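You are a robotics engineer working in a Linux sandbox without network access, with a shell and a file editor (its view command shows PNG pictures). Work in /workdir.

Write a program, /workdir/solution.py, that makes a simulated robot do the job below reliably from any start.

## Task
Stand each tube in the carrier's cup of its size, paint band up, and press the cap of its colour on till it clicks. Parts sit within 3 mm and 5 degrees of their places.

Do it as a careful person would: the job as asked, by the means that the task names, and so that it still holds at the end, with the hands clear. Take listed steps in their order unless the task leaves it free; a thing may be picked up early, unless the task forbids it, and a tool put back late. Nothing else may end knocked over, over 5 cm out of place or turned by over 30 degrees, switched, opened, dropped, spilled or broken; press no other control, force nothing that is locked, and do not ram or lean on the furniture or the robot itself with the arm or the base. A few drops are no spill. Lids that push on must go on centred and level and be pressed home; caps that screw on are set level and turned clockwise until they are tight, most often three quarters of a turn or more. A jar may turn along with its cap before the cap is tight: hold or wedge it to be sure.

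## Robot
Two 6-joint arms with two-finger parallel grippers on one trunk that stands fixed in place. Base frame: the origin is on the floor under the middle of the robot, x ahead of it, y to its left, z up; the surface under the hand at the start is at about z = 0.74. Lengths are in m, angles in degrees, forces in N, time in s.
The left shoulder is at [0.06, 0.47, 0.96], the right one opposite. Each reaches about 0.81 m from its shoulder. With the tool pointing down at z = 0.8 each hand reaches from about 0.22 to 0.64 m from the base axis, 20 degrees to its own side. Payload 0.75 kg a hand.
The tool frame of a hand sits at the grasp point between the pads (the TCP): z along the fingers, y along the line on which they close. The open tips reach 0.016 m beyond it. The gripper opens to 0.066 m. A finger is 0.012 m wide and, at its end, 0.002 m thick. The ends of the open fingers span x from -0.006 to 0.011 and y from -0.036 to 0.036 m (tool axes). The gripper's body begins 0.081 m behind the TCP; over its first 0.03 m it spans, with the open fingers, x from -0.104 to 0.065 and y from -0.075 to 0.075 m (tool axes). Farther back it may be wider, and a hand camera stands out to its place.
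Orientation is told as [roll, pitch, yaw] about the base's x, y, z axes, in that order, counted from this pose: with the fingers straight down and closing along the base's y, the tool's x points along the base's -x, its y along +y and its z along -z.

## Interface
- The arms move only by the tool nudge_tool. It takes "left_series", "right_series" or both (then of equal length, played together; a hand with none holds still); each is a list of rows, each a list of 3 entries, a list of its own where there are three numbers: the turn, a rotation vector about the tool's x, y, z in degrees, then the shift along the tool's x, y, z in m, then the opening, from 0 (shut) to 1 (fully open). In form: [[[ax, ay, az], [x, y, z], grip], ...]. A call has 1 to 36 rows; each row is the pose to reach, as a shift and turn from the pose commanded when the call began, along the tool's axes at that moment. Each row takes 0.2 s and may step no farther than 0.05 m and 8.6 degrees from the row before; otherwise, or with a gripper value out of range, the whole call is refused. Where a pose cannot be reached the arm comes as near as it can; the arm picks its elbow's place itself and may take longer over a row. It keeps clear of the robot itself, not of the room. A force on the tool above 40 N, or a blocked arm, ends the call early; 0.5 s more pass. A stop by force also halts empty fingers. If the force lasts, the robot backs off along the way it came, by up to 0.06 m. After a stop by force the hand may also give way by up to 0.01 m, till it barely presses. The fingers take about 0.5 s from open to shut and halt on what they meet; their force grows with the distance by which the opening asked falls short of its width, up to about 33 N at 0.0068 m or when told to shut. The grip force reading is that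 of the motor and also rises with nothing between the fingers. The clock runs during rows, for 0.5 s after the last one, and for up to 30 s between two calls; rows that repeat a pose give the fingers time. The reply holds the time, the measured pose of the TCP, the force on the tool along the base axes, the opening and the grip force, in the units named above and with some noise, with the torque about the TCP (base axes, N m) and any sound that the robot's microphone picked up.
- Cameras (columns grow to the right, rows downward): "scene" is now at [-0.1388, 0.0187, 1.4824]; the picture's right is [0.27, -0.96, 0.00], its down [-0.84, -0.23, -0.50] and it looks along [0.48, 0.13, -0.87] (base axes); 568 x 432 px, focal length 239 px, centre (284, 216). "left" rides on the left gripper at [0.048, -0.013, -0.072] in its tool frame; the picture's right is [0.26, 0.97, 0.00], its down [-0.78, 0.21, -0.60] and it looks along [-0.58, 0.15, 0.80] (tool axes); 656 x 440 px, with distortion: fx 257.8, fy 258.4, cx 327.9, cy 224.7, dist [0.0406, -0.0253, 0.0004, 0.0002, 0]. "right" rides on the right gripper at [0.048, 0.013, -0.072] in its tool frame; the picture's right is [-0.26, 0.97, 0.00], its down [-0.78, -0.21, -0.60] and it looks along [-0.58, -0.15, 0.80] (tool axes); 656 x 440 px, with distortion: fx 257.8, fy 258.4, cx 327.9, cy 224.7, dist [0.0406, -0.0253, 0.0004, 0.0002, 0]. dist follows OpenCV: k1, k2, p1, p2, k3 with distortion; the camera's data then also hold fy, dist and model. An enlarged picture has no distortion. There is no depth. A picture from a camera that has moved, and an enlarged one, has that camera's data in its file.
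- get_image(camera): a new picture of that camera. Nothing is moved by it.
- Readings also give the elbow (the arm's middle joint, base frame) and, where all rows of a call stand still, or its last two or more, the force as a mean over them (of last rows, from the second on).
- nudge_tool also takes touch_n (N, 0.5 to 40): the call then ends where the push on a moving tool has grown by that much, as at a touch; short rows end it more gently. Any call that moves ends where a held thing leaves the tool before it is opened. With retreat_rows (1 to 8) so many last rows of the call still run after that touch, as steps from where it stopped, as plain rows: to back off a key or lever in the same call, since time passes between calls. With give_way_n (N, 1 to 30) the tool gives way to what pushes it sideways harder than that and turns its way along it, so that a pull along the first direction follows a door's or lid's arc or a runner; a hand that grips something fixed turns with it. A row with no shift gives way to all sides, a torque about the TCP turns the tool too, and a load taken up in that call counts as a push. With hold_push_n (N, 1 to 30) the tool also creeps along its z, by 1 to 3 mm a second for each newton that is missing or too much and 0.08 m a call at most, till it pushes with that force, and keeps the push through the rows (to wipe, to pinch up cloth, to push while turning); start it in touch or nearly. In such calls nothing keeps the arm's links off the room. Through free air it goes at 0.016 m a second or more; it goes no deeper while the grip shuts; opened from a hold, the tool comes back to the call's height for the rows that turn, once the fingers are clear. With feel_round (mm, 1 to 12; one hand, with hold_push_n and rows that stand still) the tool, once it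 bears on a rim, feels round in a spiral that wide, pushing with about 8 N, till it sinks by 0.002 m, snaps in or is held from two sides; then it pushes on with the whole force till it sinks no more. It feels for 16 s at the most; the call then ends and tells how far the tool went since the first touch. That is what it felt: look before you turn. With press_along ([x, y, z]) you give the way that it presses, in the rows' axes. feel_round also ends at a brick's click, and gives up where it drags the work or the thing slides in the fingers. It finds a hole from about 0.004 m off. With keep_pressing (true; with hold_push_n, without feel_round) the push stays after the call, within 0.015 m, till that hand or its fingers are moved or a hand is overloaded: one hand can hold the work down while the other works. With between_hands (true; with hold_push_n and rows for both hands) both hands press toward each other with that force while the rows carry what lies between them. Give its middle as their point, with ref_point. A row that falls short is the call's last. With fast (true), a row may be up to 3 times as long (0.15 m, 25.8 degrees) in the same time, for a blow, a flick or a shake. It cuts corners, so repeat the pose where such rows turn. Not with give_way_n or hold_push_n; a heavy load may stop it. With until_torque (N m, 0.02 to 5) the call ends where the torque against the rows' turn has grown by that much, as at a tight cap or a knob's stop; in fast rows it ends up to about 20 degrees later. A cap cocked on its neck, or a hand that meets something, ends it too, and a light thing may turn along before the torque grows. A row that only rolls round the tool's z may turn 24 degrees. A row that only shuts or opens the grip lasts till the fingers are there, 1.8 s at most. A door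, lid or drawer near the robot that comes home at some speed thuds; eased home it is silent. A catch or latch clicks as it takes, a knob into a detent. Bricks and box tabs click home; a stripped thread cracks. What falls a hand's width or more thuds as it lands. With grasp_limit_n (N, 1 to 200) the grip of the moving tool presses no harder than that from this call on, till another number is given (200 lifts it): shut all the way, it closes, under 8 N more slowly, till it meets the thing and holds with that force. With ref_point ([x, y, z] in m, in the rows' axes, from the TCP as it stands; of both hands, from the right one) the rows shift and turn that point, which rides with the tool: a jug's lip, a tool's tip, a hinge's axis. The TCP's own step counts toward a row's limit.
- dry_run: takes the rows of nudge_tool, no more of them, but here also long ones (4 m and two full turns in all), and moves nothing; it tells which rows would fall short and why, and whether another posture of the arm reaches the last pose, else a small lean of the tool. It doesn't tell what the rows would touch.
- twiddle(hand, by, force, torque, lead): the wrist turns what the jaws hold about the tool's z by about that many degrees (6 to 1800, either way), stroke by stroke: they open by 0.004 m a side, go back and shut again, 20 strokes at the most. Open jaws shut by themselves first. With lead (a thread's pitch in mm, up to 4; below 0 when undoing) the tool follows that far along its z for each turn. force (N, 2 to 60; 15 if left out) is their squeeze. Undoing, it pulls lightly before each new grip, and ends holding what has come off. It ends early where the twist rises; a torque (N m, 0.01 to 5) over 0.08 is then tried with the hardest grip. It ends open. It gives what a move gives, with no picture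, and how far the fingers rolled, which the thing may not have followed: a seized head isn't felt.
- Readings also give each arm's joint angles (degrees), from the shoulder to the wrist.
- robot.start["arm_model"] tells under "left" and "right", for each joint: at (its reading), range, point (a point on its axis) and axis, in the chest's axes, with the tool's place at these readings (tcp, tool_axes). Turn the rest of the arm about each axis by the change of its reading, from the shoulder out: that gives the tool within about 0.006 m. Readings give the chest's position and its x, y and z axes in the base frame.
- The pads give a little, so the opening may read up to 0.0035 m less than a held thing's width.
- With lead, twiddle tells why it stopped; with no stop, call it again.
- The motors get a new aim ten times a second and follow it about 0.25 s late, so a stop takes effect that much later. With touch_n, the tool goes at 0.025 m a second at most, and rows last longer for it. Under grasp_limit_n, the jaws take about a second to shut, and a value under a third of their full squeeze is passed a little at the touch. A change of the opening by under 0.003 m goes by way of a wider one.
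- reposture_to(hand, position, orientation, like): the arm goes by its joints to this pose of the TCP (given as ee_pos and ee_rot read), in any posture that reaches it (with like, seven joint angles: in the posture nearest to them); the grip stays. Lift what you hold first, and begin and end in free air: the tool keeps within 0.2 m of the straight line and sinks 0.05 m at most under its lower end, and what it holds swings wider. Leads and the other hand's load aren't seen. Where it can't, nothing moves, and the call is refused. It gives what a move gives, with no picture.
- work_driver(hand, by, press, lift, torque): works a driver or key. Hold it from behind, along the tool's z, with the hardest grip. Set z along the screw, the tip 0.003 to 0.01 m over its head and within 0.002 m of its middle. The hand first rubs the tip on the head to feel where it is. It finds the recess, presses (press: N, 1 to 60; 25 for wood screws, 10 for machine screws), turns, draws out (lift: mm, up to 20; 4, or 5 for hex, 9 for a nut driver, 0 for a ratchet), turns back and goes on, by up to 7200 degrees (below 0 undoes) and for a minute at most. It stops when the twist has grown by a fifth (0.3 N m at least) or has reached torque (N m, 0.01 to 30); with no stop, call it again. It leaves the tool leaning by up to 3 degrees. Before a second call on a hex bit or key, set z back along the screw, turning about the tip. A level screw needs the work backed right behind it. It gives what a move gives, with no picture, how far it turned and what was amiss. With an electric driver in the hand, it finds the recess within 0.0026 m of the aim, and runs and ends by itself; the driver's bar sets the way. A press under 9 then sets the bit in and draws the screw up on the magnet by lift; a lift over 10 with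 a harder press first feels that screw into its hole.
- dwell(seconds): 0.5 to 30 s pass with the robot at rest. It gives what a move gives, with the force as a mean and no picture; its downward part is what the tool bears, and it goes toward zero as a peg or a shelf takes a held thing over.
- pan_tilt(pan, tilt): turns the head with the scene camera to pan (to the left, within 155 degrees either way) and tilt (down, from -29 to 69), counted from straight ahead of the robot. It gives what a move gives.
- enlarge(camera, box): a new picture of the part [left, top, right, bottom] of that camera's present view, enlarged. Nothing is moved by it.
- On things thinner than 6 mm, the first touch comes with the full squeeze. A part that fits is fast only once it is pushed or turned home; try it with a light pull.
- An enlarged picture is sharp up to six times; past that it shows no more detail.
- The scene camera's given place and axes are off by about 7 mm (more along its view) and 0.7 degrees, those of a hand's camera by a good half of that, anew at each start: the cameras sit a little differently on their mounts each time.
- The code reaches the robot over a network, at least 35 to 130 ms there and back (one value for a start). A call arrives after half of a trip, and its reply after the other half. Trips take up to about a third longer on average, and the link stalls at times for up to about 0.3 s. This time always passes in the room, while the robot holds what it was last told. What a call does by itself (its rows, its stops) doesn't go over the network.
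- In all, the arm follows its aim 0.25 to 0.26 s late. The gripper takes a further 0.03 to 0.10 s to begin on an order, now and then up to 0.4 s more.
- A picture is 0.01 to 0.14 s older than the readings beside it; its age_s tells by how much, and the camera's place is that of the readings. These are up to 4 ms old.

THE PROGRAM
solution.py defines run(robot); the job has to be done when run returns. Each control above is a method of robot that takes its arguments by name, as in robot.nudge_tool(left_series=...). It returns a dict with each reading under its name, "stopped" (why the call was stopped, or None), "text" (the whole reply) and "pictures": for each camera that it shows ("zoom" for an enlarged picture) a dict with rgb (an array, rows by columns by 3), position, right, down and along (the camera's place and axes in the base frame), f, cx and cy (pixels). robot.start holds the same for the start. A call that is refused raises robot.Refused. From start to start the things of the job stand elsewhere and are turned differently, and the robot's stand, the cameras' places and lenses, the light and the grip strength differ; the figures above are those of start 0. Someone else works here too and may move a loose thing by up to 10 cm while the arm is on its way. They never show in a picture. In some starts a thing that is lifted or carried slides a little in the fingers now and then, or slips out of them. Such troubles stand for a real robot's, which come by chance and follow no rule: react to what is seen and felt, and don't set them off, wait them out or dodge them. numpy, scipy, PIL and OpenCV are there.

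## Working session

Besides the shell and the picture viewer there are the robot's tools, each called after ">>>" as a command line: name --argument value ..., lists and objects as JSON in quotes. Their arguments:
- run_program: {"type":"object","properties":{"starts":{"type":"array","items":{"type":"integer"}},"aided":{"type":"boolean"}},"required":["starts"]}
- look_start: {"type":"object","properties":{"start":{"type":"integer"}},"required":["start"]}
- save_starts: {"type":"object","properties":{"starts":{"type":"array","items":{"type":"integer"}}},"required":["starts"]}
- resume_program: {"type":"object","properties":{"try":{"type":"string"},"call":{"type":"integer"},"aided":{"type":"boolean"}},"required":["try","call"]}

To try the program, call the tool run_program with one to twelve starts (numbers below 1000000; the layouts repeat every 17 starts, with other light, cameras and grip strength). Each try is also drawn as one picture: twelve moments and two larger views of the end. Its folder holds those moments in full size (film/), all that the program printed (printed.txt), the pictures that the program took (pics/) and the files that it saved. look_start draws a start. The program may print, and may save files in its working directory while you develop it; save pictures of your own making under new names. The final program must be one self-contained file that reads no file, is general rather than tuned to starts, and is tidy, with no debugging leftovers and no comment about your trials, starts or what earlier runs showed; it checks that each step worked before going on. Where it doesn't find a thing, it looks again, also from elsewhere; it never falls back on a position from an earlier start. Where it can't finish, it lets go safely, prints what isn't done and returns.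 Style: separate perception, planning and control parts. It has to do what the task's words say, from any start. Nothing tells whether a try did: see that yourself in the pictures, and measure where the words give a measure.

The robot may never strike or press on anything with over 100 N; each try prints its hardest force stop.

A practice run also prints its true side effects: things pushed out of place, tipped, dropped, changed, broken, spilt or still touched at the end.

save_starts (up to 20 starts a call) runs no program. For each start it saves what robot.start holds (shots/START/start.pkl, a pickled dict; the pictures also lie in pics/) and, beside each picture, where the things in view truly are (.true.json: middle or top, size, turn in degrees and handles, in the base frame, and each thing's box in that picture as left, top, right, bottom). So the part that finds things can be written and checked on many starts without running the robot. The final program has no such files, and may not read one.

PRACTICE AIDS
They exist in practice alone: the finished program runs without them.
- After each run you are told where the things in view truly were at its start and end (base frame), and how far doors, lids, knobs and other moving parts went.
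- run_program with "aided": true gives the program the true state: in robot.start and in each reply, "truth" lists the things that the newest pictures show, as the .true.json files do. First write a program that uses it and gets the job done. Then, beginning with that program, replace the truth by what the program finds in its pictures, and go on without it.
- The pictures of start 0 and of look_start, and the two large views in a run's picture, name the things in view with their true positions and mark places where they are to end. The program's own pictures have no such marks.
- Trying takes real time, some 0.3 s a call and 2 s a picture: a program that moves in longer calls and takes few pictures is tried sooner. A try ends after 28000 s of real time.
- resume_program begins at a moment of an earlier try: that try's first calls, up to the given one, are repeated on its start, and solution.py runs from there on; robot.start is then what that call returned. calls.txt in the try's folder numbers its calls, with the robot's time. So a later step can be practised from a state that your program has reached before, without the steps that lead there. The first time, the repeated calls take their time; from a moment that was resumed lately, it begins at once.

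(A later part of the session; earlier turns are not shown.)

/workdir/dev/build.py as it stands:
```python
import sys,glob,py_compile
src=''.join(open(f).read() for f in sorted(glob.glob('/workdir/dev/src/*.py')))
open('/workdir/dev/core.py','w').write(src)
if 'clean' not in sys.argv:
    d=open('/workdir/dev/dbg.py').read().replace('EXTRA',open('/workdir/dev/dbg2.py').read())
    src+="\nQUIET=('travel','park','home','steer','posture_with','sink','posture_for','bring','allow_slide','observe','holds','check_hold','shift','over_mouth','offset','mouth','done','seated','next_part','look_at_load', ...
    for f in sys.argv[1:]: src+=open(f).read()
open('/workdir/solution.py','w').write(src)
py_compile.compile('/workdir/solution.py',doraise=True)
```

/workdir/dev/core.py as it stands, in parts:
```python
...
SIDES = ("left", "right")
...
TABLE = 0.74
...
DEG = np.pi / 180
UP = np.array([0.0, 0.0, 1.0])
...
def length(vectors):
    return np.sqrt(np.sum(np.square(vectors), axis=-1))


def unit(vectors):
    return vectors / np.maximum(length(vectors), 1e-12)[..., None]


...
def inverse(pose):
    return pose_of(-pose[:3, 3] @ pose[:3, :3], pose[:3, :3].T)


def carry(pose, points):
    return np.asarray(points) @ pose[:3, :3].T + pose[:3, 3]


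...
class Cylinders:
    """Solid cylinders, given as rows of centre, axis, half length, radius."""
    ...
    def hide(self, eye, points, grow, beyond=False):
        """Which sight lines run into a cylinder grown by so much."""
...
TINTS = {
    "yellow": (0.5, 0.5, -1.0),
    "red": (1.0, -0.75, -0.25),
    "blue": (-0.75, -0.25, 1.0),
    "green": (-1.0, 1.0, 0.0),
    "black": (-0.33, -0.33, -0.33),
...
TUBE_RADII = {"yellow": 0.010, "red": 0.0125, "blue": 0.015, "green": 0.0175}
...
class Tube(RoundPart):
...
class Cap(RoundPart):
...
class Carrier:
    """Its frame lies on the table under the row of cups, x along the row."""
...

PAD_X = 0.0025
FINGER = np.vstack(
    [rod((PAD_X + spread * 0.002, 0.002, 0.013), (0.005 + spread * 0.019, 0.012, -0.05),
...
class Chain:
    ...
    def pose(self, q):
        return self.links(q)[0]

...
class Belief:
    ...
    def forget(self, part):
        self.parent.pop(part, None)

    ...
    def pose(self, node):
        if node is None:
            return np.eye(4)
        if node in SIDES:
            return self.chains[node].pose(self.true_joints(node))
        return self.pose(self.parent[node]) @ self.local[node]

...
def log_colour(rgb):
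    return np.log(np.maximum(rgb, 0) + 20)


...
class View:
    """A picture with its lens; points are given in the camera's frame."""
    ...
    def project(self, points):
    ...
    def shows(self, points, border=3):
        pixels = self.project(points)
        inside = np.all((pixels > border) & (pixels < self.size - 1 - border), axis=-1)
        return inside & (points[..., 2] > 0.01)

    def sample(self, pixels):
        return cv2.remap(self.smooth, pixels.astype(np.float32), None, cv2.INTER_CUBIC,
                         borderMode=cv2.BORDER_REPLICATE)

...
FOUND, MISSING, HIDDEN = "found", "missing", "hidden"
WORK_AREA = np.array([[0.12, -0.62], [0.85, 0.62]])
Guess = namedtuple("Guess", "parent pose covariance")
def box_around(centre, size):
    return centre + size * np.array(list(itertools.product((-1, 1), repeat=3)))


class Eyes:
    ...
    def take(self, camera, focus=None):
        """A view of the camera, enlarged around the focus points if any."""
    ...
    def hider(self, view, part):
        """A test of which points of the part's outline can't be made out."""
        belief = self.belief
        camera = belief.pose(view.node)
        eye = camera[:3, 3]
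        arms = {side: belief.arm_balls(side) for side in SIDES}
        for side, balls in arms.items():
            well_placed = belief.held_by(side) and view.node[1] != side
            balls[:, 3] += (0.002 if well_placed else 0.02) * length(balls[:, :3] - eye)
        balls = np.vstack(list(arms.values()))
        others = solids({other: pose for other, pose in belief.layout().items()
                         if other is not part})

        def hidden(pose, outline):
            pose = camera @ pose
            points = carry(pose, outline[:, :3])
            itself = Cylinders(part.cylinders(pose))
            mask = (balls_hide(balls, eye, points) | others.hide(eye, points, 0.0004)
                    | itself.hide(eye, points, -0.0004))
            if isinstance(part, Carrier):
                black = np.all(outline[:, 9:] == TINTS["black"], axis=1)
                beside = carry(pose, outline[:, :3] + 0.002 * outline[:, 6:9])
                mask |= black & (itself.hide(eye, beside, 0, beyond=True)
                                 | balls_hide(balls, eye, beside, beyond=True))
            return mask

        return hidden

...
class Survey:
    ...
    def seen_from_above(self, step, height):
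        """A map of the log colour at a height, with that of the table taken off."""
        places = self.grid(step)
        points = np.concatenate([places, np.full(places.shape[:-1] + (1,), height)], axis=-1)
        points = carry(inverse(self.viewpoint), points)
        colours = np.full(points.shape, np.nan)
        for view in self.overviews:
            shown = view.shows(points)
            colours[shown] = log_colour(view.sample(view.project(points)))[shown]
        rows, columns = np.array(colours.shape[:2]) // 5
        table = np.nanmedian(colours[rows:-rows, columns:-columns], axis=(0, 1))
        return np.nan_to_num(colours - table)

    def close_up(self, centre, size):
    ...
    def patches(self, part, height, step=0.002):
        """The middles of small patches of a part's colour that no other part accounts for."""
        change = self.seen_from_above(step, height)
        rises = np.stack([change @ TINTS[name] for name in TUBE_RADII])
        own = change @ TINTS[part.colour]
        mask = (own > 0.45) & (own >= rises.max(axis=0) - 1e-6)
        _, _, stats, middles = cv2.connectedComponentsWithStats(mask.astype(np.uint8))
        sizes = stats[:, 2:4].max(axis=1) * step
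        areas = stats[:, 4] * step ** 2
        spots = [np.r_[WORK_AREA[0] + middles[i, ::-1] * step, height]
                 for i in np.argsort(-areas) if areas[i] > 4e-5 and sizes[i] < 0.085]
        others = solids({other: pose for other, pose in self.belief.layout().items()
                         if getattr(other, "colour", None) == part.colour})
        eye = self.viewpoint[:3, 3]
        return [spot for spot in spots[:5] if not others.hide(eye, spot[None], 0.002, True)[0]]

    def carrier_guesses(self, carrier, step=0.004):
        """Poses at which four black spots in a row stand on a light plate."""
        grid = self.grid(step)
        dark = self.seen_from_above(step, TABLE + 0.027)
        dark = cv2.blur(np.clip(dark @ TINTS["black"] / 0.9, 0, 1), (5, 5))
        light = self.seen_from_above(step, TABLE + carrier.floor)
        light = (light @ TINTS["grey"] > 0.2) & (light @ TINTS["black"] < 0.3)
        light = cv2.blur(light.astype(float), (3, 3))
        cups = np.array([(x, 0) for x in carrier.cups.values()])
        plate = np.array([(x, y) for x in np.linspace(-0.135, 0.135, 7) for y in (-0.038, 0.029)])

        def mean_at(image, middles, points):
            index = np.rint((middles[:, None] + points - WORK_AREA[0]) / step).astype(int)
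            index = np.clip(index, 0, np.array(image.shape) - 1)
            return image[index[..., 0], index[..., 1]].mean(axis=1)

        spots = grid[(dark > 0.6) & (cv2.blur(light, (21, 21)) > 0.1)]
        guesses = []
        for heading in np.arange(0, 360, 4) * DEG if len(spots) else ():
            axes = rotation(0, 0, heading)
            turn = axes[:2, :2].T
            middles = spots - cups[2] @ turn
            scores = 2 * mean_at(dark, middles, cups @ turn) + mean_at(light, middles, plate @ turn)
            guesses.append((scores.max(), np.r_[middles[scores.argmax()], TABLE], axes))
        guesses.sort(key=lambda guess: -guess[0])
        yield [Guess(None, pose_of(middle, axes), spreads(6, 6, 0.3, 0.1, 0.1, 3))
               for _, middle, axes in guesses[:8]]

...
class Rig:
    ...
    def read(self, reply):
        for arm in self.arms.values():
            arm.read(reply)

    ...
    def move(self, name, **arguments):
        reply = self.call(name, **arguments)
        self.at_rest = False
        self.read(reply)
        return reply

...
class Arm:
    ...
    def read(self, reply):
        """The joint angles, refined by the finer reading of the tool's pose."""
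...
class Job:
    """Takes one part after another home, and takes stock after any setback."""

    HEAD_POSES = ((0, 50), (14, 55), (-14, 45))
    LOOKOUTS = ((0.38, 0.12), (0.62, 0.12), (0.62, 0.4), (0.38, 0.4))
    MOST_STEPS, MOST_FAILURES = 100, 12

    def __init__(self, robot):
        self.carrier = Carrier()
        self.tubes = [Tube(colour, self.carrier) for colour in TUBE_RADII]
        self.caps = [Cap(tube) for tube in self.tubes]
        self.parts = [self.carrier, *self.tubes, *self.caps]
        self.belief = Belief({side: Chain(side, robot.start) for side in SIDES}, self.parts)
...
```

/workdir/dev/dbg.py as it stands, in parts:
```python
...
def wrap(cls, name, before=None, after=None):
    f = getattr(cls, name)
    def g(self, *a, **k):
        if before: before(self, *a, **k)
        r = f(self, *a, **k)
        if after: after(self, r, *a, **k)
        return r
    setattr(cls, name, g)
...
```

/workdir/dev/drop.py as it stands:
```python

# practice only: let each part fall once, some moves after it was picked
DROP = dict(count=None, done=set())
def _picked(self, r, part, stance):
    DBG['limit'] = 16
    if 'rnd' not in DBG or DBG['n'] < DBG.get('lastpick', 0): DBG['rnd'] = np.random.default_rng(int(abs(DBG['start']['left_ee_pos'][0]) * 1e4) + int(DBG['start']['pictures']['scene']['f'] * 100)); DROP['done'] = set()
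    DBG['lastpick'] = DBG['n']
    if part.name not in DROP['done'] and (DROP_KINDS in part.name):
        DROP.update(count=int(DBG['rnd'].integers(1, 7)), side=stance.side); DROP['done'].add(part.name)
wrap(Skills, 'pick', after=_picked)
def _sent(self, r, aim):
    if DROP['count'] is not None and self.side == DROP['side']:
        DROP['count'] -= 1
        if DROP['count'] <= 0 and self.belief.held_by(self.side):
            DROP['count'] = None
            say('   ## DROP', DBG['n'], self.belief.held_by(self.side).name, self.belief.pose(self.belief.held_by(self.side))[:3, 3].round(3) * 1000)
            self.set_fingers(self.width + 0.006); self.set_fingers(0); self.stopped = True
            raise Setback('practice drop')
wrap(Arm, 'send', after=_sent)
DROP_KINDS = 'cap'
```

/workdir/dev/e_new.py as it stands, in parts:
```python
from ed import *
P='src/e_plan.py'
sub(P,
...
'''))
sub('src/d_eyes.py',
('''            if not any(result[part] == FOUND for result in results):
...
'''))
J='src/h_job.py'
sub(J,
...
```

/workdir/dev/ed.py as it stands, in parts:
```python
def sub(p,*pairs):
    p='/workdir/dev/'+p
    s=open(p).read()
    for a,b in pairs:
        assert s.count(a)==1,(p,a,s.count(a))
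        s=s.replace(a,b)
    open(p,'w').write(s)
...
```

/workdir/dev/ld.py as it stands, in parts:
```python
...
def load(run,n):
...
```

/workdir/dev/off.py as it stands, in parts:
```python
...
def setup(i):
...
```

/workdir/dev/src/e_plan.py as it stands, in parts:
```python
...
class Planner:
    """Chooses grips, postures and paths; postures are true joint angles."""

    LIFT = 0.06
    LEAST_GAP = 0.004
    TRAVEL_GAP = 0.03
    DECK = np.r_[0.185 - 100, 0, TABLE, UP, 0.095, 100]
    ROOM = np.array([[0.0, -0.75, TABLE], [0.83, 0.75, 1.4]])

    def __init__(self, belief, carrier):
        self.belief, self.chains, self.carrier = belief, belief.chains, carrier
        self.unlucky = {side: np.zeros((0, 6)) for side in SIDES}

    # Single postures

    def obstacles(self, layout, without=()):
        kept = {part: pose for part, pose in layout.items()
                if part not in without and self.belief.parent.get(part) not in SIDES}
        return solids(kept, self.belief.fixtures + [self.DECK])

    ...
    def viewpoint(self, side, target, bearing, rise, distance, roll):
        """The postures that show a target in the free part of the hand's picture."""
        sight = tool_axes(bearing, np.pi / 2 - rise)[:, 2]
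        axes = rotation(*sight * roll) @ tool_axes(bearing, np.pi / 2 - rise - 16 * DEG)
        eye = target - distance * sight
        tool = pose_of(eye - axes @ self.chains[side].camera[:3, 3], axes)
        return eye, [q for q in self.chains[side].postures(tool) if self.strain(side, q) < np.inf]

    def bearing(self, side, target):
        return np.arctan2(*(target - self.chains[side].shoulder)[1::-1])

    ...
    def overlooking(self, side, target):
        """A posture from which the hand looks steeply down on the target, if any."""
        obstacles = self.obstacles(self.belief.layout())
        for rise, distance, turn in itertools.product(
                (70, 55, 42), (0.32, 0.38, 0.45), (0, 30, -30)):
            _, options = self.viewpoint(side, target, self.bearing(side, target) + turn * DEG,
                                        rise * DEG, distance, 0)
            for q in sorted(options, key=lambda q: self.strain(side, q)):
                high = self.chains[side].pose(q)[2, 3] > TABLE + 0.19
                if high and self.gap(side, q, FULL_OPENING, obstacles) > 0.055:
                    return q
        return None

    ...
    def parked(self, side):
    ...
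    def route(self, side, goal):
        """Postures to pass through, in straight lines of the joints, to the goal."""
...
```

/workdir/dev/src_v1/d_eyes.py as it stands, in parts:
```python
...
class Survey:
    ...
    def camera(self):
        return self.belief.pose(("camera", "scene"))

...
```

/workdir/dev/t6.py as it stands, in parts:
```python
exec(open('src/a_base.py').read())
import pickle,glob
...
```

```bash
cd /workdir/dev; export OMP_NUM_THREADS=1 OPENBLAS_NUM_THREADS=1; python3 - <<'EOF'
from ed import *
sub('src/a_base.py',
('''PAD_X = 0.0025
''','''# The robot's own deck overhangs the table's near edge; a huge cylinder stands in for it.
DECK = np.r_[0.185 - 100, 0, TABLE, UP, 0.095, 100]
PAD_X = 0.0025
'''))
sub('src/e_plan.py',
('''    DECK = np.r_[0.185 - 100, 0, TABLE, UP, 0.095, 100]
''',''),
('[self.DECK]','[DECK]'),
('''                (70, 55, 42), (0.32, 0.38, 0.45), (0, 30, -30)):
            _, options = self.viewpoint(side, target, self.bearing(side, target) + turn * DEG,
                                        rise * DEG, distance, 0)
''','''                (70, 55, 42, 95), (0.32, 0.38, 0.45), (0, 30, -30)):
            eye, options = self.viewpoint(side, target, self.bearing(side, target) + turn * DEG,
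                                          rise * DEG, distance, 0)
            if Cylinders(DECK).hide(eye, target[None], 0)[0]:
                continue
'''))
sub('src/d_eyes.py',
('''                         if other is not part})
''','''                         if other is not part}, [DECK])
'''),
('WORK_AREA = np.array([[0.12, -0.62], [0.85, 0.62]])','WORK_AREA = np.array([[0.15, -0.6], [0.82, 0.6]])'),
('''        rows, columns = np.array(colours.shape[:2]) // 5
        table = np.nanmedian(colours[rows:-rows, columns:-columns], axis=(0, 1))
''','''        shades = colours.mean(axis=-1)
        table = np.median(colours[shades > np.nanpercentile(shades, 75) - 0.4], axis=0)
'''))
sub('src/h_job.py',
('LOOKOUTS = ((0.38, 0.12), (0.62, 0.12), (0.62, 0.4), (0.38, 0.4))','LOOKOUTS = ((0.38, 0.12), (0.62, 0.12), (0.62, 0.4), (0.38, 0.4), (0.2, 0.42), (0.2, 0.15))'))
EOF
python3 build.py; awk 'length>100' core.py; cat > t44.py <<'EOF'
from off import *
for i in (0,2,4):
    b,pl=setup(i)
    for s in SIDES:
        for x,y in Job.LOOKOUTS:
            T=np.array([x,y*b.chains[s].sign,TABLE]); q=pl.overlooking(s,T)
            if q is None: print(i,s,T,None); continue
            tool=b.chains[s].pose(q)
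            try: n=len(pl.route(s,q))
            except Setback: n='NOROUTE'
            if x<0.3: print(i,s,T,q/DEG,'eye',carry(tool,b.chains[s].camera[:3,3]),n)
            b.joints[s]=q
        b.joints[s]=pl.parked(s)
EOF
python3 t44.py; grep -n "" /workdir/runs/033_start104/calls.txt | sed -n '595,612p' | cut -c1-150
```

```text
0 left [0.2  0.42 0.74] [ 16.87 -13.75 124.29  -0.99  90.44  -2.58] eye [0.23 0.41 1.06] 1
0 left [0.2  0.15 0.74] [ 63.73 -12.22 120.63   0.2   67.59  -2.7 ] eye [0.16 0.25 1.04] 1
0 right [ 0.2  -0.42  0.74] [ 16.95 -13.85 124.24  -0.98  90.59  -2.57] eye [ 0.23 -0.41  1.06] 1
0 right [ 0.2  -0.15  0.74] [ 63.76 -12.32 120.63   0.2   67.69  -2.69] eye [ 0.16 -0.25  1.04] 1
2 left [0.2  0.42 0.74] [ 16.85 -13.76 124.26  -1.    90.47  -2.61] eye [0.23 0.41 1.06] 1
2 left [0.2  0.15 0.74] [ 63.68 -12.24 120.63   0.2   67.61  -2.74] eye [0.16 0.25 1.04] 1
2 right [ 0.2  -0.42  0.74] [ 17.09 -13.68 124.08  -0.91  90.58  -2.39] eye [ 0.23 -0.41  1.06] 1
2 right [ 0.2  -0.15  0.74] [ 63.91 -12.23 120.47   0.18  67.77  -2.51] eye [ 0.16 -0.25  1.04] 1
4 left [0.2  0.42 0.74] [ 16.91 -13.73 124.25  -1.    90.46  -2.6 ] eye [0.23 0.41 1.06] 1
4 left [0.2  0.15 0.74] [ 63.72 -12.19 120.58   0.2   67.61  -2.73] eye [0.16 0.25 1.04] 1
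4 right [ 0.2  -0.42  0.74] [ 16.78 -13.73 124.17  -1.02  90.54  -2.66] eye [ 0.23 -0.41  1.06] 1
4 right [ 0.2  -0.15  0.74] [ 63.64 -12.24 120.55   0.21  67.7   -2.79] eye [ 0.16 -0.25  1.04] 1
595:595 552.4 s reposture_to
596:596 553.8 s dwell
597:597 553.9 s get_image
598:598 555.6 s reposture_to
599:599 557.0 s dwell
600:600 557.0 s get_image
601:601 558.6 s reposture_to
602:602 559.7 s reposture_to
603:603 561.1 s dwell
604:604 561.1 s get_image
605:605 563.2 s reposture_to
606:606 564.5 s reposture_to
607:607 565.7 s reposture_to
608:608 567.1 s dwell
609:609 567.1 s get_image
610:610 570.8 s reposture_to
611:611 571.9 s reposture_to
612:612 573.1 s reposture_to
```

```bash
cd /workdir/dev; sed -n '552,562p' /workdir/runs/033_start104/calls.txt; cat > res.py <<'EOF'

# practice only: go on from a saved state
def _restore(self, r, robot):
    S = pickle.load(open(RESUME, 'rb')); N = {p.name: p for p in self.parts}; b = self.belief
    for k, v in S['belief'].items(): setattr(b, k, v)
    b.parent = {N.get(k, k): N.get(v, v) for k, v in S['parent'].items()}
    b.local = {N.get(k, k): v for k, v in S['local'].items()}
    for s, a in self.rig.arms.items():
        for k, v in S['arms'][s].items(): setattr(a, k, v)
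    self.skills.clicked = {N[n] for n in S['clicked']}; self.uncalibrated = []
    for n in FORGET: b.forget(N[n])
wrap(Job, '__init__', after=_restore)
EOF
cat > r1.py <<'EOF'
RESUME='/workdir/runs/033_start104/st/0559.pkl'; FORGET=['blue cap']
EOF
python3 build.py res.py r1.py; python3 - <<'EOF'
import pickle
S=pickle.load(open('/workdir/runs/033_start104/st/0559.pkl','rb')); print(S['n'],S['real'],S['clicked'])
EOF
```

```text
552 521.9 s reposture_to
553 522.9 s reposture_to
554 524.3 s dwell
555 524.3 s get_image
556 525.3 s reposture_to
557 526.7 s dwell
558 526.7 s get_image
559 527.0 s get_image
560 528.3 s reposture_to
561 529.4 s reposture_to
562 530.5 s reposture_to
559 559 ['red cap', 'yellow cap']
```

>>> resume_program --try "033_start104" --call 559 --aided true

```text
start 104: the program crashed; ended at 527 s after 0 calls; force stops 0; side effects: none; picture: runs/034_start104/film.png
truly, at the start (base frame, m): tube carrier middle [0.548, 0.013, 0.763], turned -176.0 degrees; yellow banded tube middle [0.34, 0.342, 0.766], turned -90.0 degrees; red banded tube middle [0.34, 0.214, 0.77], turned -90.0 degrees; blue banded tube middle [0.34, 0.406, 0.773], turned -90.0 degrees; green banded tube middle [0.34, 0.278, 0.777], turned -90.0 degrees; end cap middle [0.345, -0.178, 0.75], turned 99.0 degrees; end cap middle [0.342, -0.117, 0.75], turned -44.0 degrees; end cap middle [0.29, -0.419, 0.75], turned 140.0 degrees; end cap middle [0.363, -0.292, 0.75], turned 124.0 degrees
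truly, at the end (base frame, m): tube carrier middle [0.548, 0.013, 0.763], turned -176.0 degrees; yellow banded tube middle [0.653, 0.015, 0.813], turned 72.0 degrees; red banded tube middle [0.588, 0.01, 0.813], turned -145.0 degrees; blue banded tube middle [0.519, 0.005, 0.813], turned -136.0 degrees; green banded tube middle [0.34, 0.278, 0.777], turned -90.0 degrees; end cap middle [0.653, 0.015, 0.871], turned -66.0 degrees; end cap middle [0.588, 0.01, 0.871], turned -51.0 degrees; end cap middle [0.205, -0.47, 0.75], turned 138.0 degrees; end cap middle [0.363, -0.292, 0.75], turned 124.0 degrees
Traceback (most recent call last):
  File "solution.py", line 2451, in run
    _run(robot)
    ~~~~^^^^^^^
  File "solution.py", line 2300, in run
    job = Job(robot)
  File "solution.py", line 2343, in g
    r = f(self, *a, **k)
  File "solution.py", line 2343, in g
    r = f(self, *a, **k)
  File "solution.py", line 2120, in __init__
    self.belief = Belief({side: Chain(side, robot.start) for side in SIDES}, self.parts)
                                ~~~~~^^^^^^^^^^^^^^^^^^^
  File "solution.py", line 366, in __init__
    self.camera = inverse(tool) @ picture_pose(start["pictures"][side])
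                                               ~~~~~~~~~~~~~~~~~^^^^^^
KeyError: 'left'
```

```bash
cd /workdir/dev; python3 - <<'EOF'
s=open('res.py').read()
s=s.replace("wrap(Job, '__init__', after=_restore)","""    self.rig.move('dwell', seconds=0.5); self.eyes.take('scene')
def _restart(self, robot):
    S = pickle.load(open(RESUME, 'rb'))
    for c, p in S['start']['pictures'].items(): p['rgb'] = np.zeros((432, 568, 3) if c == 'scene' else (440, 656, 3), np.uint8)
    robot.start = S['start']
wrap(Job, '__init__', before=_restart, after=_restore)""")
open('res.py','w').write(s)
EOF
python3 build.py res.py r1.py
```

```text
(no output)
```

>>> resume_program --try "033_start104" --call 559 --aided true

```text
start 104: the program ran to its end; ended at 1024 s after 574 calls; force stops 0; side effects: none; picture: runs/035_start104/film.png
truly, at the start (base frame, m): tube carrier middle [0.548, 0.013, 0.763], turned -176.0 degrees; yellow banded tube middle [0.34, 0.342, 0.766], turned -90.0 degrees; red banded tube middle [0.34, 0.214, 0.77], turned -90.0 degrees; blue banded tube middle [0.34, 0.406, 0.773], turned -90.0 degrees; green banded tube middle [0.34, 0.278, 0.777], turned -90.0 degrees; end cap middle [0.345, -0.178, 0.75], turned 99.0 degrees; end cap middle [0.342, -0.117, 0.75], turned -44.0 degrees; end cap middle [0.29, -0.419, 0.75], turned 140.0 degrees; end cap middle [0.363, -0.292, 0.75], turned 124.0 degrees
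truly, at the end (base frame, m): tube carrier middle [0.548, 0.013, 0.763], turned -176.0 degrees; yellow banded tube middle [0.653, 0.015, 0.813], turned 72.0 degrees; red banded tube middle [0.588, 0.01, 0.813], turned -145.0 degrees; blue banded tube middle [0.518, 0.005, 0.813], turned -136.0 degrees; green banded tube middle [0.443, -0.001, 0.813], turned -135.0 degrees; end cap middle [0.653, 0.015, 0.871], turned -66.0 degrees; end cap middle [0.588, 0.01, 0.871], turned -51.0 degrees; end cap middle [0.518, 0.005, 0.871], turned 14.0 degrees; end cap middle [0.443, -0.001, 0.871], turned -61.0 degrees
Setback: the blue cap isn't seen where it was
Setback: the blue cap isn't seen where it was
Setback: the blue cap isn't seen where it was
Setback: there is no way to take the blue cap to its place
Setback: there is no way to take the blue cap to its place
Setback: there is no way to take the blue cap to its place
All tubes stand and all caps clicked.
```

```bash
cd /workdir/dev; R=/workdir/runs/035_start104; grep -v "scene \(carrier\|.* tube\|yellow cap\|red cap\|green cap\) found" $R/out.txt | grep -v "back_off\|take_stock\|advance\|overlook" | cut -c1-170 | head -150
```

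```text
   ## MOVED 1 blue tube [0.34, 0.406, 0.773] -> [0.519, 0.005, 0.813] -136.0 0
   ## MOVED 1 yellow cap [0.345, -0.178, 0.75] -> [0.653, 0.015, 0.871] -66.0 0
   ## MOVED 1 red cap [0.342, -0.117, 0.75] -> [0.588, 0.01, 0.871] -51.0 0
   ## MOVED 1 blue cap [0.29, -0.419, 0.75] -> [0.205, -0.47, 0.75] 138.0 0
3 [2s cpu 0] work
3 [2s cpu 0] survey
   ## MOVED 14 yellow tube [0.34, 0.342, 0.766] -> [0.653, 0.015, 0.813] 72.0 0
   ## MOVED 14 red tube [0.34, 0.214, 0.77] -> [0.588, 0.01, 0.813] -145.0 0
   search blue cap False  
   search blue cap False  
   search blue cap False  
   search blue cap False  
   search blue cap False  
   search blue cap False  
   search blue cap False  
   search blue cap False  
   search blue cap True [428.62 284.92 750.29] err [223.62 754.92   0.29] tilt 0/0.0
     61 left blue cap found n 31 share 0.75 sur 0.2 innov [-0.4  -0.15  0.32] err [223.42 754.73   0.29] tilt 0/0.0
61 [40s cpu 8] fetch blue cap
61 [40s cpu 8] pick blue cap 
61 [40s cpu 8] grasp blue cap  
      poor 71 left blue cap seen 1.00 share 0.07 surprise 0.2
      poor 71 left blue cap seen 1.00 share 0.08 surprise 0.1
     71 left blue cap missing WIDE n 73 share 0.08 sur 0.1 innov [-0.46 -0.54  0.26] err [223.42 754.73   0.29] tilt 0/0.0
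   search blue cap False  
72 [49s cpu 9] note blue cap the blue cap isn't seen where it was
72 [49s cpu 9] survey
   search blue cap False  
   search blue cap False  
   search blue cap False  
   search blue cap False  
   search blue cap False  
   search blue cap False  
   search blue cap False  
   search blue cap False  
   search blue cap True [435.05 286.28 750.29] err [230.05 756.28   0.29] tilt 0/0.0
     129 left blue cap found n 37 share 0.68 sur 0.2 innov [-0.88 -0.18  0.78] err [230.05 756.07   0.29] tilt 0/0.0
129 [93s cpu 17] fetch blue cap
129 [93s cpu 17] pick blue cap 
129 [93s cpu 17] grasp blue cap  
      poor 139 left blue cap seen 1.00 share 0.00 surprise 0.0
      poor 139 left blue cap seen 1.00 share 0.00 surprise 0.0
     139 left blue cap missing WIDE n 74 share 0.00 sur 0.0 innov [0. 0. 0.] err [230.05 756.07   0.29] tilt 0/0.0
   search blue cap False  
140 [101s cpu 17] note blue cap the blue cap isn't seen where it was
140 [101s cpu 17] survey
   search blue cap False  
   search blue cap False  
   search blue cap False  
   search blue cap False  
   search blue cap False  
   search blue cap False  
   search blue cap False  
   search blue cap False  
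   search blue cap True [494.09 -28.29 750.3 ] err [289.09 441.71   0.3 ] tilt 0/0.0
     195 left blue cap found n 29 share 0.69 sur 0.1 innov [-0.17  0.41  0.26] err [289.03 441.8    0.31] tilt 0/0.0
195 [138s cpu 25] fetch blue cap
195 [139s cpu 25] pick blue cap 
199 [142s cpu 25] grasp blue cap  
      poor 206 right blue cap seen 0.85 share 0.10 surprise 3.3
      poor 206 right blue cap seen 0.84 share 0.00 surprise 0.0
     206 right blue cap missing WIDE n 61 share 0.00 sur 0.0 innov [0. 0. 0.] err [289.03 441.8    0.31] tilt 0/0.0
   search blue cap False  
207 [147s cpu 26] note blue cap the blue cap isn't seen where it was
209 [148s cpu 26] survey
   search blue cap True [652.68  53.63 758.24] err [447.68 523.63   8.24] tilt 0/90.5
     217 scene blue cap found n 47 share 0.77 sur 0.5 innov [ 0.01  0.17 -0.  ] err [447.69 523.77   8.24] tilt 0/90.4
225 [158s cpu 29] fetch green tube
225 [158s cpu 29] pick green tube 
225 [158s cpu 29] grasp green tube  
     230 left green tube found n 228 share 0.93 sur 1.4 innov [ 1.06  4.61 -0.6 ] err [ 1.14  2.08 -1.32] tilt 90/90.0
      step 231 miss [0.37 0.28 1.09] turn [ 0.01 -0.05  0.22] F [1.2, -0.2, 1.4]
     233 left green tube found n 208 share 0.89 sur 0.9 innov [ 0.09 -0.34  0.2 ] err [ 1.15  2.06 -1.33] tilt 90/90.0
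      step 234 miss [0.22 0.16 0.67] turn [-0.21 -0.15  0.17] F [0.5, 0.4, 1.7]
     236 left green tube found n 192 share 0.84 sur 0.5 innov [ 0.11  0.18 -0.12] err [ 1.15  2.06 -1.33] tilt 90/90.0
      step 237 miss [-1.83  0.88 -0.68] turn [0.13 0.52 0.07] F [-2.1, 2.0, 1.1]
     242 left green tube found n 134 share 0.98 sur 0.2 innov [ 0.35 -0.08  0.02] err [ 1.4   2.12 -0.97] tilt 90/89.8
242 [168s cpu 29] deliver left green tube
242 [168s cpu 29] stand green tube 
242 [168s cpu 29] mate green tube 
242 [168s cpu 29] take_places green tube 
     252 left green tube found n 134 share 0.85 sur 0.8 innov [ 0.12 -0.34  0.38] err [3.23 1.15 0.68] tilt 1/0.7
     253 right carrier found n 255 share 0.92 sur 0.8 innov [0.53 0.13 0.17] err [ 2.35  2.36 -0.16] tilt 0/0.3
   => offset [ -1.21   3.04 104.3 ] sd [0.9  0.91 1.25] lean 0.7 local [11.33 -0.16  2.43] slant 71.6 F [0.2, -1.4, -0.7] w 32.6
256 [180s cpu 29] hover left green tube 
      runup 259 miss [-0.93  0.69 -1.22] dq [ 0.01  2.8  -0.15 -1.03 -2.57  1.2 ] q [ 52.7   36.62 103.19  12.9  -31.62  -8.53]
     260 left carrier found n 78 share 0.88 sur 0.8 innov [-0.38  0.15 -1.04] err [ 2.31  2.4  -0.17] tilt 0/0.3
     260 left green tube found n 138 share 0.88 sur 1.3 innov [ 0.26 -0.03  0.03] err [ 2.26  1.93 -0.11] tilt 0/0.2
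     261 right carrier found n 235 share 0.89 sur 1.1 innov [-0.27 -0.16 -0.01] err [ 2.31  2.39 -0.17] tilt 0/0.3
     261 right green tube found n 80 share 1.00 sur 0.7 innov [ 0.09 -0.07  0.1 ] err [ 2.32  1.92 -0.06] tilt 0/0.4
   => offset [-0.7   0.46  9.63] sd [0.23 0.24 0.3 ] lean 0.3 local [11.31 -0.11  2.7 ] slant 71.6 F [-2.4, 3.2, -0.1] w 32.6
      runup 265 miss [-0.17  0.02 -0.32] dq [ 0.01  2.83 -0.23 -0.96 -2.54  1.14] q [ 52.74  37.46 103.18  12.73 -32.5   -8.32]
     266 left carrier found n 78 share 0.90 sur 0.5 innov [-0.05 -0.15  0.26] err [ 2.31  2.4  -0.17] tilt 0/0.3
     266 left green tube found n 137 share 0.85 sur 1.6 innov [ 0.01 -0.17  0.7 ] err [ 2.77  2.36 -0.71] tilt 0/0.2
     267 right carrier found n 236 share 0.91 sur 0.5 innov [-0.12 -0.06  0.07] err [ 2.31  2.4  -0.17] tilt 0/0.3
     267 right green tube found n 82 share 0.99 sur 0.8 innov [-0.17 -0.01 -0.01] err [ 2.65  2.41 -0.76] tilt 0/0.3
   => offset [-0.25  0.05  3.94] sd [0.19 0.2  0.26] lean 0.3 local [10.92 -0.17  2.53] slant 71.6 F [-2.8, 4.2, -0.6] w 32.6
268 [190s cpu 30] enter left green tube 
      sunk 269 green tube to -6.0 [-0.94  0.34 -6.1 ] F [-1.8, 4.1, 0.3]
     271 left carrier found n 85 share 0.86 sur 1.0 innov [-0.12 -0.21 -0.13] err [ 2.31  2.39 -0.17] tilt 0/0.3
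     271 left green tube found n 135 share 0.86 sur 0.7 innov [ 0.45 -0.3   0.14] err [ 2.4   2.07 -0.44] tilt 0/0.3
     272 right carrier found n 235 share 0.89 sur 0.4 innov [-0.04 -0.1   0.12] err [ 2.31  2.39 -0.17] tilt 0/0.3
     272 right green tube found n 58 share 0.95 sur 0.4 innov [ 0.1  -0.1   0.27] err [ 2.48  2.02 -0.39] tilt 0/0.3
   => offset [-0.41 -0.1  -5.83] sd [0.18 0.18 0.28] lean 0.3 local [10.93 -0.1   2.82] slant 71.6 F [-2.1, 3.3, 1.2] w 32.6
      sunk 276 green tube to -35.0 [ -0.43  -0.48 -35.  ] F [-2.4, 3.5, 0.8]
     278 left carrier found n 128 share 0.79 sur 1.0 innov [-0.19  0.05 -0.38] err [ 2.3   2.4  -0.17] tilt 0/0.3
     278 left green tube found n 115 share 0.83 sur 0.3 innov [-0.1   0.14  0.38] err [ 2.54  1.84 -0.34] tilt 0/0.3
     279 right carrier found n 235 share 0.89 sur 1.1 innov [ 0.17 -0.04  0.03] err [ 2.3   2.4  -0.17] tilt 0/0.3
     279 right green tube found n 86 share 0.90 sur 2.4 innov [-0.04 -0.09 -0.78] err [ 2.46  1.79 -0.88] tilt 0/0.4
   => offset [ -0.51  -0.11 -35.31] sd [0.17 0.16 0.21] lean 0.4 local [11.4  -0.13  2.5 ] slant 71.7 F [-1.6, 3.8, 0.8] w 32.6
280 [200s cpu 30] let_go left green tube carrier  
     285 left green tube found n 110 share 0.86 sur 0.8 innov [-0.13  0.21 -0.62] err [2.74 2.3  0.35] tilt 0/0.7
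286 [204s cpu 31] fetch green cap
286 [204s cpu 31] pick green cap 
292 [208s cpu 31] grasp green cap  
     304 right green cap found n 82 share 0.96 sur 1.3 innov [-0.35  2.41 -1.48] err [2.39 1.21 0.26] tilt 0/0.2
      step 305 miss [ 0.33 -0.13  1.31] turn [ 0.16 -0.13  0.11] F [1.4, -0.1, 1.2]
     307 right green cap found n 82 share 0.95 sur 0.6 innov [-0.1  -0.01 -0.26] err [2.4  1.22 0.26] tilt 0/0.2
      step 308 miss [-1.36 -0.5  -0.5 ] turn [0.02 0.46 0.11] F [-3.4, -2.9, 1.8]
     310 right green cap found n 82 share 0.94 sur 1.1 innov [-0.17  0.1   0.31] err [2.43 1.25 0.26] tilt 0/0.3
      step 311 miss [-0.91 -0.05 -0.14] turn [0.21 0.35 0.11] F [-2.7, -1.7, 1.3]
     316 right green cap found n 62 share 0.95 sur 0.9 innov [-0.35  0.57  0.24] err [ 3.54  0.63 -0.3 ] tilt 0/1.4
316 [223s cpu 31] deliver right green cap
316 [223s cpu 31] press_on green cap 
316 [223s cpu 31] mate green cap 
316 [223s cpu 31] take_places green cap 
     330 right green tube found n 181 share 0.80 sur 1.2 innov [-0.87 -0.35 -1.15] err [2.77 2.35 0.38] tilt 0/0.6
     330 right green cap found n 62 share 0.87 sur 2.8 innov [-0.23  1.   -0.05] err [2.89 1.88 1.3 ] tilt 2/0.8
     331 left green tube found n 217 share 0.90 sur 2.1 innov [ 1.28  0.84 -1.35] err [2.85 2.46 0.39] tilt 0/0.4
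     331 left green cap found n 64 share 0.97 sur 3.0 innov [-0.11  0.38 -0.42] err [2.59 2.22 0.8 ] tilt 2/1.3
   => offset [ 0.27  0.74 34.19] sd [0.22 0.29 0.27] lean 1.4 local [3.36 0.45 9.5 ] slant 30.2 F [-0.5, -0.1, 0.6] w 39.8
332 [237s cpu 32] hover right green cap 
      runup 335 miss [-0.8   0.7  -0.65] dq [ 0.01  1.16  1.93  0.23 -3.08 -0.31] q [49.66 35.18 72.2   4.4  42.83 -6.95]
     336 right green tube found n 152 share 0.82 sur 0.7 innov [-0.28 -0.06 -0.11] err [2.   2.42 0.03] tilt 0/0.4
     336 right green cap found n 63 share 0.91 sur 2.7 innov [-0.39 -0.   -0.44] err [2.77 1.87 0.43] tilt 1/1.1
     337 left green tube found n 158 share 0.92 sur 0.9 innov [0.03 0.07 0.12] err [2.01 2.41 0.05] tilt 0/0.4
     337 left green cap found n 64 share 0.98 sur 2.0 innov [-0.27  0.12  0.02] err [2.58 1.83 0.43] tilt 1/0.3
   => offset [-0.9   0.57  9.09] sd [0.16 0.22 0.21] lean 0.3 local [3.82 0.65 9.49] slant 29.6 F [-0.3, -0.3, 1.2] w 39.8
      runup 341 miss [ 0.65 -1.09 -0.65] dq [ 0.01  1.2   1.86  0.23 -3.05 -0.31] q [49.64 35.93 71.82  4.44 43.05 -6.96]
      runup 344 miss [-0.62 -1.02 -2.32] dq [ 0.01  1.21  1.84  0.22 -3.04 -0.3 ] q [49.69 35.99 71.92  4.25 42.87 -6.59]
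      runup 347 miss [0.58 0.27 1.96] dq [ 0.01  1.21  1.85  0.22 -3.04 -0.3 ] q [49.67 35.99 71.91  4.34 42.88 -6.76]
     348 right green tube found n 137 share 0.84 sur 0.6 innov [ 0.12 -0.31 -0.54] err [1.96 2.39 0.01] tilt 0/0.4
     348 right green cap found n 64 share 0.78 sur 1.0 innov [-0.01  0.11 -0.07] err [2.01 1.92 0.7 ] tilt 1/0.8
     349 left green tube found n 135 share 0.91 sur 0.9 innov [ 0.11 -0.3  -0.13] err [1.97 2.38 0.01] tilt 0/0.4
     349 left green cap found n 64 share 0.97 sur 1.5 innov [-0.06  0.24 -0.13] err [1.99 2.01 0.58] tilt 1/0.4
   => offset [0.53 0.73 5.27] sd [0.15 0.22 0.21] lean 0.4 local [3.71 0.71 9.46] slant 29.5 F [0.3, 0.2, 2.5] w 39.8
      runup 353 miss [-0.32 -0.19 -1.14] dq [ 0.01  1.2   1.85  0.22 -3.04 -0.31] q [49.65 36.04 71.82  4.38 43.04 -6.8 ]
     354 right green tube found n 126 share 0.85 sur 0.7 innov [0.22 0.31 0.02] err [1.95 2.37 0.  ] tilt 0/0.4
     354 right green cap found n 64 share 0.84 sur 0.6 innov [ 0.09  0.18 -0.01] err [2.13 2.08 0.08] tilt 1/0.3
     355 left green tube found n 132 share 0.92 sur 0.9 innov [ 0.11 -0.16 -0.18] err [ 1.96  2.36 -0.  ] tilt 0/0.4
```

```bash
cd /workdir/dev; export OMP_NUM_THREADS=1 OPENBLAS_NUM_THREADS=1; cat > t45.py <<'EOF'
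"""absolute tint at the middle of painted surfaces, over all logged looks"""
from core import *
import pickle,glob,collections,sys
np.set_printoptions(precision=2, suppress=True, linewidth=200)
carrier=Carrier(); tubes={c:Tube(c,carrier) for c in TUBE_RADII}; parts={p.name:p for t in tubes.values() for p in (t,Cap(t))}
S=collections.defaultdict(list); F=[]
for f in sorted(glob.glob('/workdir/runs/0[23]*/log.pkl')):
    run=f[:-8]
    try: L=pickle.load(open(f,'rb'))['looks']
    except Exception as e: continue
    for l in L:
        if l['part'] not in parts or l.get('result')!='found' or l['parents'].get(l['part']) is not None: continue
        p=parts[l['part']]; s=l['sighting']; im=cv2.imread('%s/ov/%03d_%s.jpg'%(run,l['n'],l['camera']))
        if im is None or len(s)<6: continue
        v=View(l['camera'],dict(l['meta'],rgb=im[:,:,::-1])); pose=s[0]; eye=inverse(pose)[:3,3]
        c=np.array([0,0,np.mean(p.band)])+p.radius*unit(eye*(1,1,0)) if isinstance(p,Tube) else np.zeros(3)
        pts=carry(pose,box_around(c,0.003))
        if not v.shows(pts).all(): continue
        col=np.median(log_colour(v.sample(v.project(pts)[None]))[0],axis=0); t=col@TINTS[p.colour]
        tr=l['truth'].get(p.name); wrong=tr is not None and length(carry(l['cam'],pose[:3,3])-tr['centre'])>0.05
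        if wrong: F.append((run[-12:],l['n'],p.name,round(float(t),2)))
        elif s[3]>0.8: S[p.name,l['camera']=='scene'].append(t)
for k in sorted(S): print(k,len(S[k]),np.percentile(S[k],[0,1,5,50,95]))
print(F)
EOF
python3 t45.py
```

```text
('blue cap', False) 300 [0.2  0.26 0.37 0.67 0.87]
('blue cap', True) 173 [0.45 0.47 0.52 0.66 0.77]
('blue tube', False) 231 [0.28 0.34 0.4  0.67 0.78]
('blue tube', True) 156 [0.46 0.47 0.52 0.59 0.72]
('green cap', False) 310 [0.16 0.23 0.37 0.68 1.01]
('green cap', True) 183 [0.32 0.33 0.52 0.73 0.86]
('green tube', False) 298 [0.5  0.57 0.61 0.82 1.02]
('green tube', True) 122 [0.54 0.63 0.69 0.75 0.85]
('red cap', False) 388 [0.37 0.41 0.5  1.03 1.28]
('red cap', True) 185 [0.57 0.61 0.66 0.87 1.21]
('red tube', False) 408 [-0.39  0.08  0.42  0.99  1.14]
('red tube', True) 154 [0.71 0.73 0.8  0.93 1.03]
('yellow cap', False) 494 [0.35 0.51 0.71 1.22 1.61]
('yellow cap', True) 203 [0.7  0.72 0.76 1.02 1.26]
('yellow tube', False) 173 [0.85 0.9  1.   1.24 1.34]
('yellow tube', True) 162 [0.92 0.94 0.97 1.03 1.49]
[('033_start104', 609, 'blue cap', 0.55), ('035_start104', 61, 'blue cap', 0.02), ('035_start104', 129, 'blue cap', 0.02), ('035_start104', 195, 'blue cap', 0.01), ('035_start104', 217, 'blue cap', 0.07), ('035_start104', 391, 'blue cap', 0.04), ('035_start104', 406, 'blue cap', 0.04)]
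```

```bash
cd /workdir/dev; R=/workdir/runs/035_start104; grep -v "scene \(carrier\|.* tube\|yellow cap\|red cap\|green cap\) found" $R/out.txt | grep -v "back_off\|take_stock\|advance\|overlook" | cut -c1-170 | sed -n '/^3[6-9][0-9] .*survey/,$p' | head -90
```

```text
383 [283s cpu 33] survey
     391 scene blue cap found n 47 share 0.77 sur 0.2 innov [-0.02  0.04  0.01] err [447.66 523.97   8.24] tilt 0/90.3
392 [288s cpu 34] fetch blue cap
392 [288s cpu 34] inspect blue cap
     398 left carrier found n 228 share 0.90 sur 0.5 innov [-0.44  1.11 -0.65] err [ 2.39  2.41 -0.16] tilt 0/0.3
     398 left yellow tube found n 94 share 0.89 sur 0.7 innov [ 0.12  0.2  -0.13] err [ 2.78  2.7  -0.84] tilt 0/0.4
     398 left red tube found n 98 share 0.92 sur 0.3 innov [ 0.06 -0.05 -0.05] err [ 2.52  2.29 -0.8 ] tilt 0/0.1
     398 left blue tube found n 196 share 0.86 sur 1.9 innov [ 0.27 -0.39 -0.65] err [ 2.29  2.17 -0.63] tilt 0/0.3
     398 left yellow cap found n 53 share 0.96 sur 0.6 innov [-0.08  0.14  0.28] err [ 2.9   3.   -1.22] tilt 0/0.5
     398 left red cap found n 30 share 1.00 sur 0.3 innov [-0.01  0.01 -0.04] err [ 2.67  2.36 -0.74] tilt 0/0.0
      poor 398 left blue cap seen 1.00 share 0.18 surprise 1.7
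      poor 398 left blue cap seen 1.00 share 0.39 surprise 1.0
     398 left blue cap missing WIDE n 74 share 0.39 sur 1.0 innov [10.35  2.94 -1.05] err [447.69 523.95   8.24] tilt 0/90.3
398 [292s cpu 34] note blue cap there is no way to take the blue cap to its place
398 [292s cpu 34] survey
     406 scene blue cap found n 47 share 0.77 sur 0.1 innov [-0.01  0.01  0.  ] err [447.67 523.96   8.25] tilt 0/90.2
407 [297s cpu 34] fetch blue cap
407 [297s cpu 34] inspect blue cap
     413 left carrier found n 231 share 0.90 sur 0.4 innov [ 0.04 -0.14  0.39] err [ 2.42  2.4  -0.16] tilt 0/0.3
     413 left yellow tube found n 95 share 0.91 sur 0.7 innov [0.05 0.27 0.12] err [ 2.86  2.7  -0.91] tilt 0/0.4
     413 left red tube found n 98 share 0.91 sur 0.2 innov [ 0.02 -0.06 -0.09] err [ 2.57  2.29 -0.86] tilt 0/0.2
     413 left blue tube found n 199 share 0.85 sur 1.2 innov [ 0.17 -0.31 -0.52] err [ 2.36  2.18 -0.67] tilt 0/0.3
     413 left yellow cap found n 52 share 0.98 sur 0.4 innov [-0.04  0.07  0.14] err [ 2.99  3.01 -1.28] tilt 0/0.5
     413 left red cap found n 28 share 1.00 sur 0.3 innov [-0.04  0.01 -0.02] err [ 2.71  2.36 -0.79] tilt 0/0.0
      poor 413 left blue cap seen 1.00 share 0.18 surprise 1.0
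      poor 413 left blue cap seen 1.00 share 0.39 surprise 1.0
     413 left blue cap missing WIDE n 74 share 0.39 sur 1.0 innov [ 9.91  2.88 -0.6 ] err [447.7  523.95   8.26] tilt 0/90.2
413 [300s cpu 35] note blue cap there is no way to take the blue cap to its place
413 [300s cpu 35] survey
      poor 421 scene blue cap seen 1.00 share 0.50 surprise 0.1
      poor 421 scene blue cap seen 1.00 share 0.50 surprise 0.2
     421 scene blue cap missing WIDE n 72 share 0.50 sur 0.2 innov [-0.04  0.03  0.03] err [447.69 523.96   8.26] tilt 0/90.2
   search blue cap False  
   search blue cap False  
   search blue cap False  
   search blue cap False  
   search blue cap False  
   search blue cap False  
   search blue cap False  
   search blue cap False  
   search blue cap False  
   search blue cap False  
   search blue cap False  
   search blue cap False  
   search blue cap False  
   search blue cap True [ 209.26 -469.29  750.29] err [4.26 0.71 0.29] tilt 0/0.0
     489 right blue cap found n 73 share 0.93 sur 0.4 innov [-0.06 -0.26 -0.99] err [5.06 0.98 0.28] tilt 0/0.1
489 [348s cpu 41] fetch blue cap
489 [348s cpu 42] pick blue cap 
489 [348s cpu 42] grasp blue cap  
     500 right blue cap found n 74 share 0.84 sur 0.8 innov [-1.3  -1.63  1.39] err [ 4.49 -0.28  0.3 ] tilt 0/0.1
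      step 501 miss [ 0.57 -0.04  0.62] turn [-0.1   0.08  0.08] F [1.1, 1.2, 2.1]
     503 right blue cap found n 74 share 0.82 sur 0.7 innov [0.09 0.02 0.49] err [ 4.78 -0.04  0.31] tilt 0/0.2
      step 504 miss [0.12 0.25 0.52] turn [ 0.04  0.06 -0.08] F [0.4, 0.5, 2.5]
     506 right blue cap found n 74 share 0.85 sur 0.8 innov [-0.02 -0.33 -0.03] err [ 5.06 -0.9   0.31] tilt 0/0.2
      step 507 miss [-0.68  0.09  0.08] turn [-0.19  0.06  0.2 ] F [-1.6, 0.4, 1.6]
     512 right blue cap found n 51 share 0.98 sur 0.6 innov [ 0.65 -0.28  0.76] err [ 5.39 -0.95  1.12] tilt 0/0.9
512 [362s cpu 42] deliver right blue cap
512 [362s cpu 42] press_on blue cap 
512 [362s cpu 42] mate blue cap 
512 [362s cpu 42] take_places blue cap 
     527 right blue tube found n 187 share 0.81 sur 0.9 innov [ 0.35 -0.64  2.33] err [ 2.39  2.26 -0.69] tilt 0/0.3
     527 right blue cap found n 51 share 0.92 sur 1.8 innov [-0.27  0.42 -0.75] err [ 1.76  2.62 -0.3 ] tilt 2/0.4
     528 left blue tube found n 198 share 0.93 sur 1.3 innov [ 0.98 -0.45 -0.27] err [ 2.38  2.28 -0.68] tilt 0/0.3
     528 left blue cap found n 55 share 0.91 sur 2.1 innov [0.85 1.41 0.26] err [ 2.48  2.83 -0.92] tilt 2/0.9
   => offset [-4.28  5.48 31.47] sd [0.27 0.24 0.34] lean 0.9 local [ 3.02  0.26 11.11] slant 29.4 F [-3.6, -3.4, -0.6] w 34.4
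529 [377s cpu 42] hover right blue cap 
      runup 532 miss [-0.79  0.1  -0.74] dq [ 0.01  0.21  3.42 -0.42 -3.55  0.88] q [ 49.2   51.08  42.49 -12.33  59.77  27.8 ]
     533 right blue tube found n 143 share 0.81 sur 0.9 innov [-0.43  0.21  0.22] err [ 2.04  2.23 -0.66] tilt 0/0.4
     533 right blue cap found n 52 share 0.87 sur 1.9 innov [-0.43  0.04 -0.34] err [ 2.75  1.86 -0.5 ] tilt 1/0.5
     534 left blue tube found n 152 share 0.97 sur 0.7 innov [-0.02 -0.15 -0.25] err [ 2.03  2.23 -0.66] tilt 0/0.4
     534 left blue cap found n 55 share 0.87 sur 0.9 innov [-0.08  0.39  0.35] err [ 2.74  1.89 -0.53] tilt 1/0.1
   => offset [-0.67 -0.25  8.83] sd [0.21 0.18 0.25] lean 0.1 local [ 3.3   0.37 11.15] slant 29.1 F [0.6, 0.0, 1.3] w 34.4
      runup 538 miss [ 0.2  -0.3  -1.89] dq [ 0.01  0.31  3.24 -0.41 -3.47  0.85] q [ 49.11  51.44  42.85 -12.13  59.2   27.79]
     539 right blue tube found n 122 share 0.78 sur 0.2 innov [ 0.04 -0.13 -0.06] err [ 1.99  2.24 -0.66] tilt 0/0.4
     539 right blue cap found n 49 share 0.84 sur 0.7 innov [-0.01  0.04  0.3 ] err [ 2.72  1.94 -0.96] tilt 2/0.3
     540 left blue tube found n 128 share 0.96 sur 1.9 innov [-0.27 -0.3  -0.2 ] err [ 1.98  2.24 -0.66] tilt 0/0.4
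     540 left blue cap found n 54 share 0.96 sur 1.1 innov [-0.28  0.11  0.44] err [ 2.5   1.88 -0.71] tilt 2/0.8
   => offset [-0.01 -0.31  2.66] sd [0.19 0.17 0.23] lean 0.8 local [ 3.07  0.41 10.78] slant 29.6 F [-0.4, 0.4, 1.6] w 34.4
541 [386s cpu 43] enter right blue cap 
      sunk 542 blue cap to -6.0 [ 0.48  0.4  -3.88] F [1.1, 0.2, 1.6]
     544 right blue tube found n 116 share 0.79 sur 0.9 innov [0.22 0.   0.2 ] err [ 1.96  2.24 -0.66] tilt 0/0.4
     544 right blue cap found n 51 share 0.84 sur 0.5 innov [-0.07  0.05  0.29] err [ 1.69  2.6  -0.65] tilt 2/0.2
     545 left blue tube found n 120 share 0.96 sur 0.4 innov [ 0.   -0.17 -0.17] err [ 1.96  2.24 -0.66] tilt 0/0.4
     545 left blue cap found n 53 share 0.98 sur 0.9 innov [ 0.13  0.2  -0.08] err [ 1.83  2.67 -0.78] tilt 2/0.7
   => offset [ 0.37  0.47 -4.42] sd [0.18 0.16 0.21] lean 0.7 local [ 2.84  0.47 10.64] slant 29.5 F [1.0, -0.6, 1.4] w 34.4
      sunk 547 blue cap to -15.5 [ -0.1    0.37 -15.22] F [0.1, 0.3, 1.3]
     549 right blue tube found n 104 share 0.81 sur 0.8 innov [-0.19 -0.13 -0.3 ] err [ 1.95  2.24 -0.66] tilt 0/0.4
     549 right blue cap found n 51 share 0.78 sur 0.4 innov [-0.33 -0.11  0.05] err [ 2.13  2.41 -0.04] tilt 2/0.1
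     550 left blue tube found n 108 share 0.94 sur 0.5 innov [-0.03 -0.14 -0.11] err [ 1.95  2.24 -0.66] tilt 0/0.4
```

```bash
cd /workdir/dev; python3 - <<'EOF'
from ed import *
sub('src/d_eyes.py',
('''        """A map of the log colour at a height, with that of the table taken off."""''',
 '''        """A map of how the log colour at a height differs from the table's, and the table's."""'''),
('        return np.nan_to_num(colours - table)\n','        return np.nan_to_num(colours - table), table\n'),
('''        """The middles of small patches of a part's colour that no other part accounts for."""
        change = self.seen_from_above(step, height)
''','''        """The middles of small patches of a part's colour that no other part accounts for.

        The colour has to stand out from the table's and from plain grey.
        """
        change, table = self.seen_from_above(step, height)
'''),
('''        mask = (own > 0.45) & (own >= rises.max(axis=0) - 1e-6)
''','''        least = max(0.45, 0.2 - table @ TINTS[part.colour])
        mask = (own > least) & (own >= rises.max(axis=0) - 1e-6)
'''),
('dark = self.seen_from_above(step, TABLE + 0.027)','dark, _ = self.seen_from_above(step, TABLE + 0.027)'),
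('light = self.seen_from_above(step, TABLE + carrier.floor)','light, _ = self.seen_from_above(step, TABLE + carrier.floor)'))
EOF
sed -i "s/^DROP_KINDS = .*/DROP_KINDS = 'tube'/" drop.py; python3 build.py drop.py; awk 'length>100' core.py
```

```text
(no output)
```

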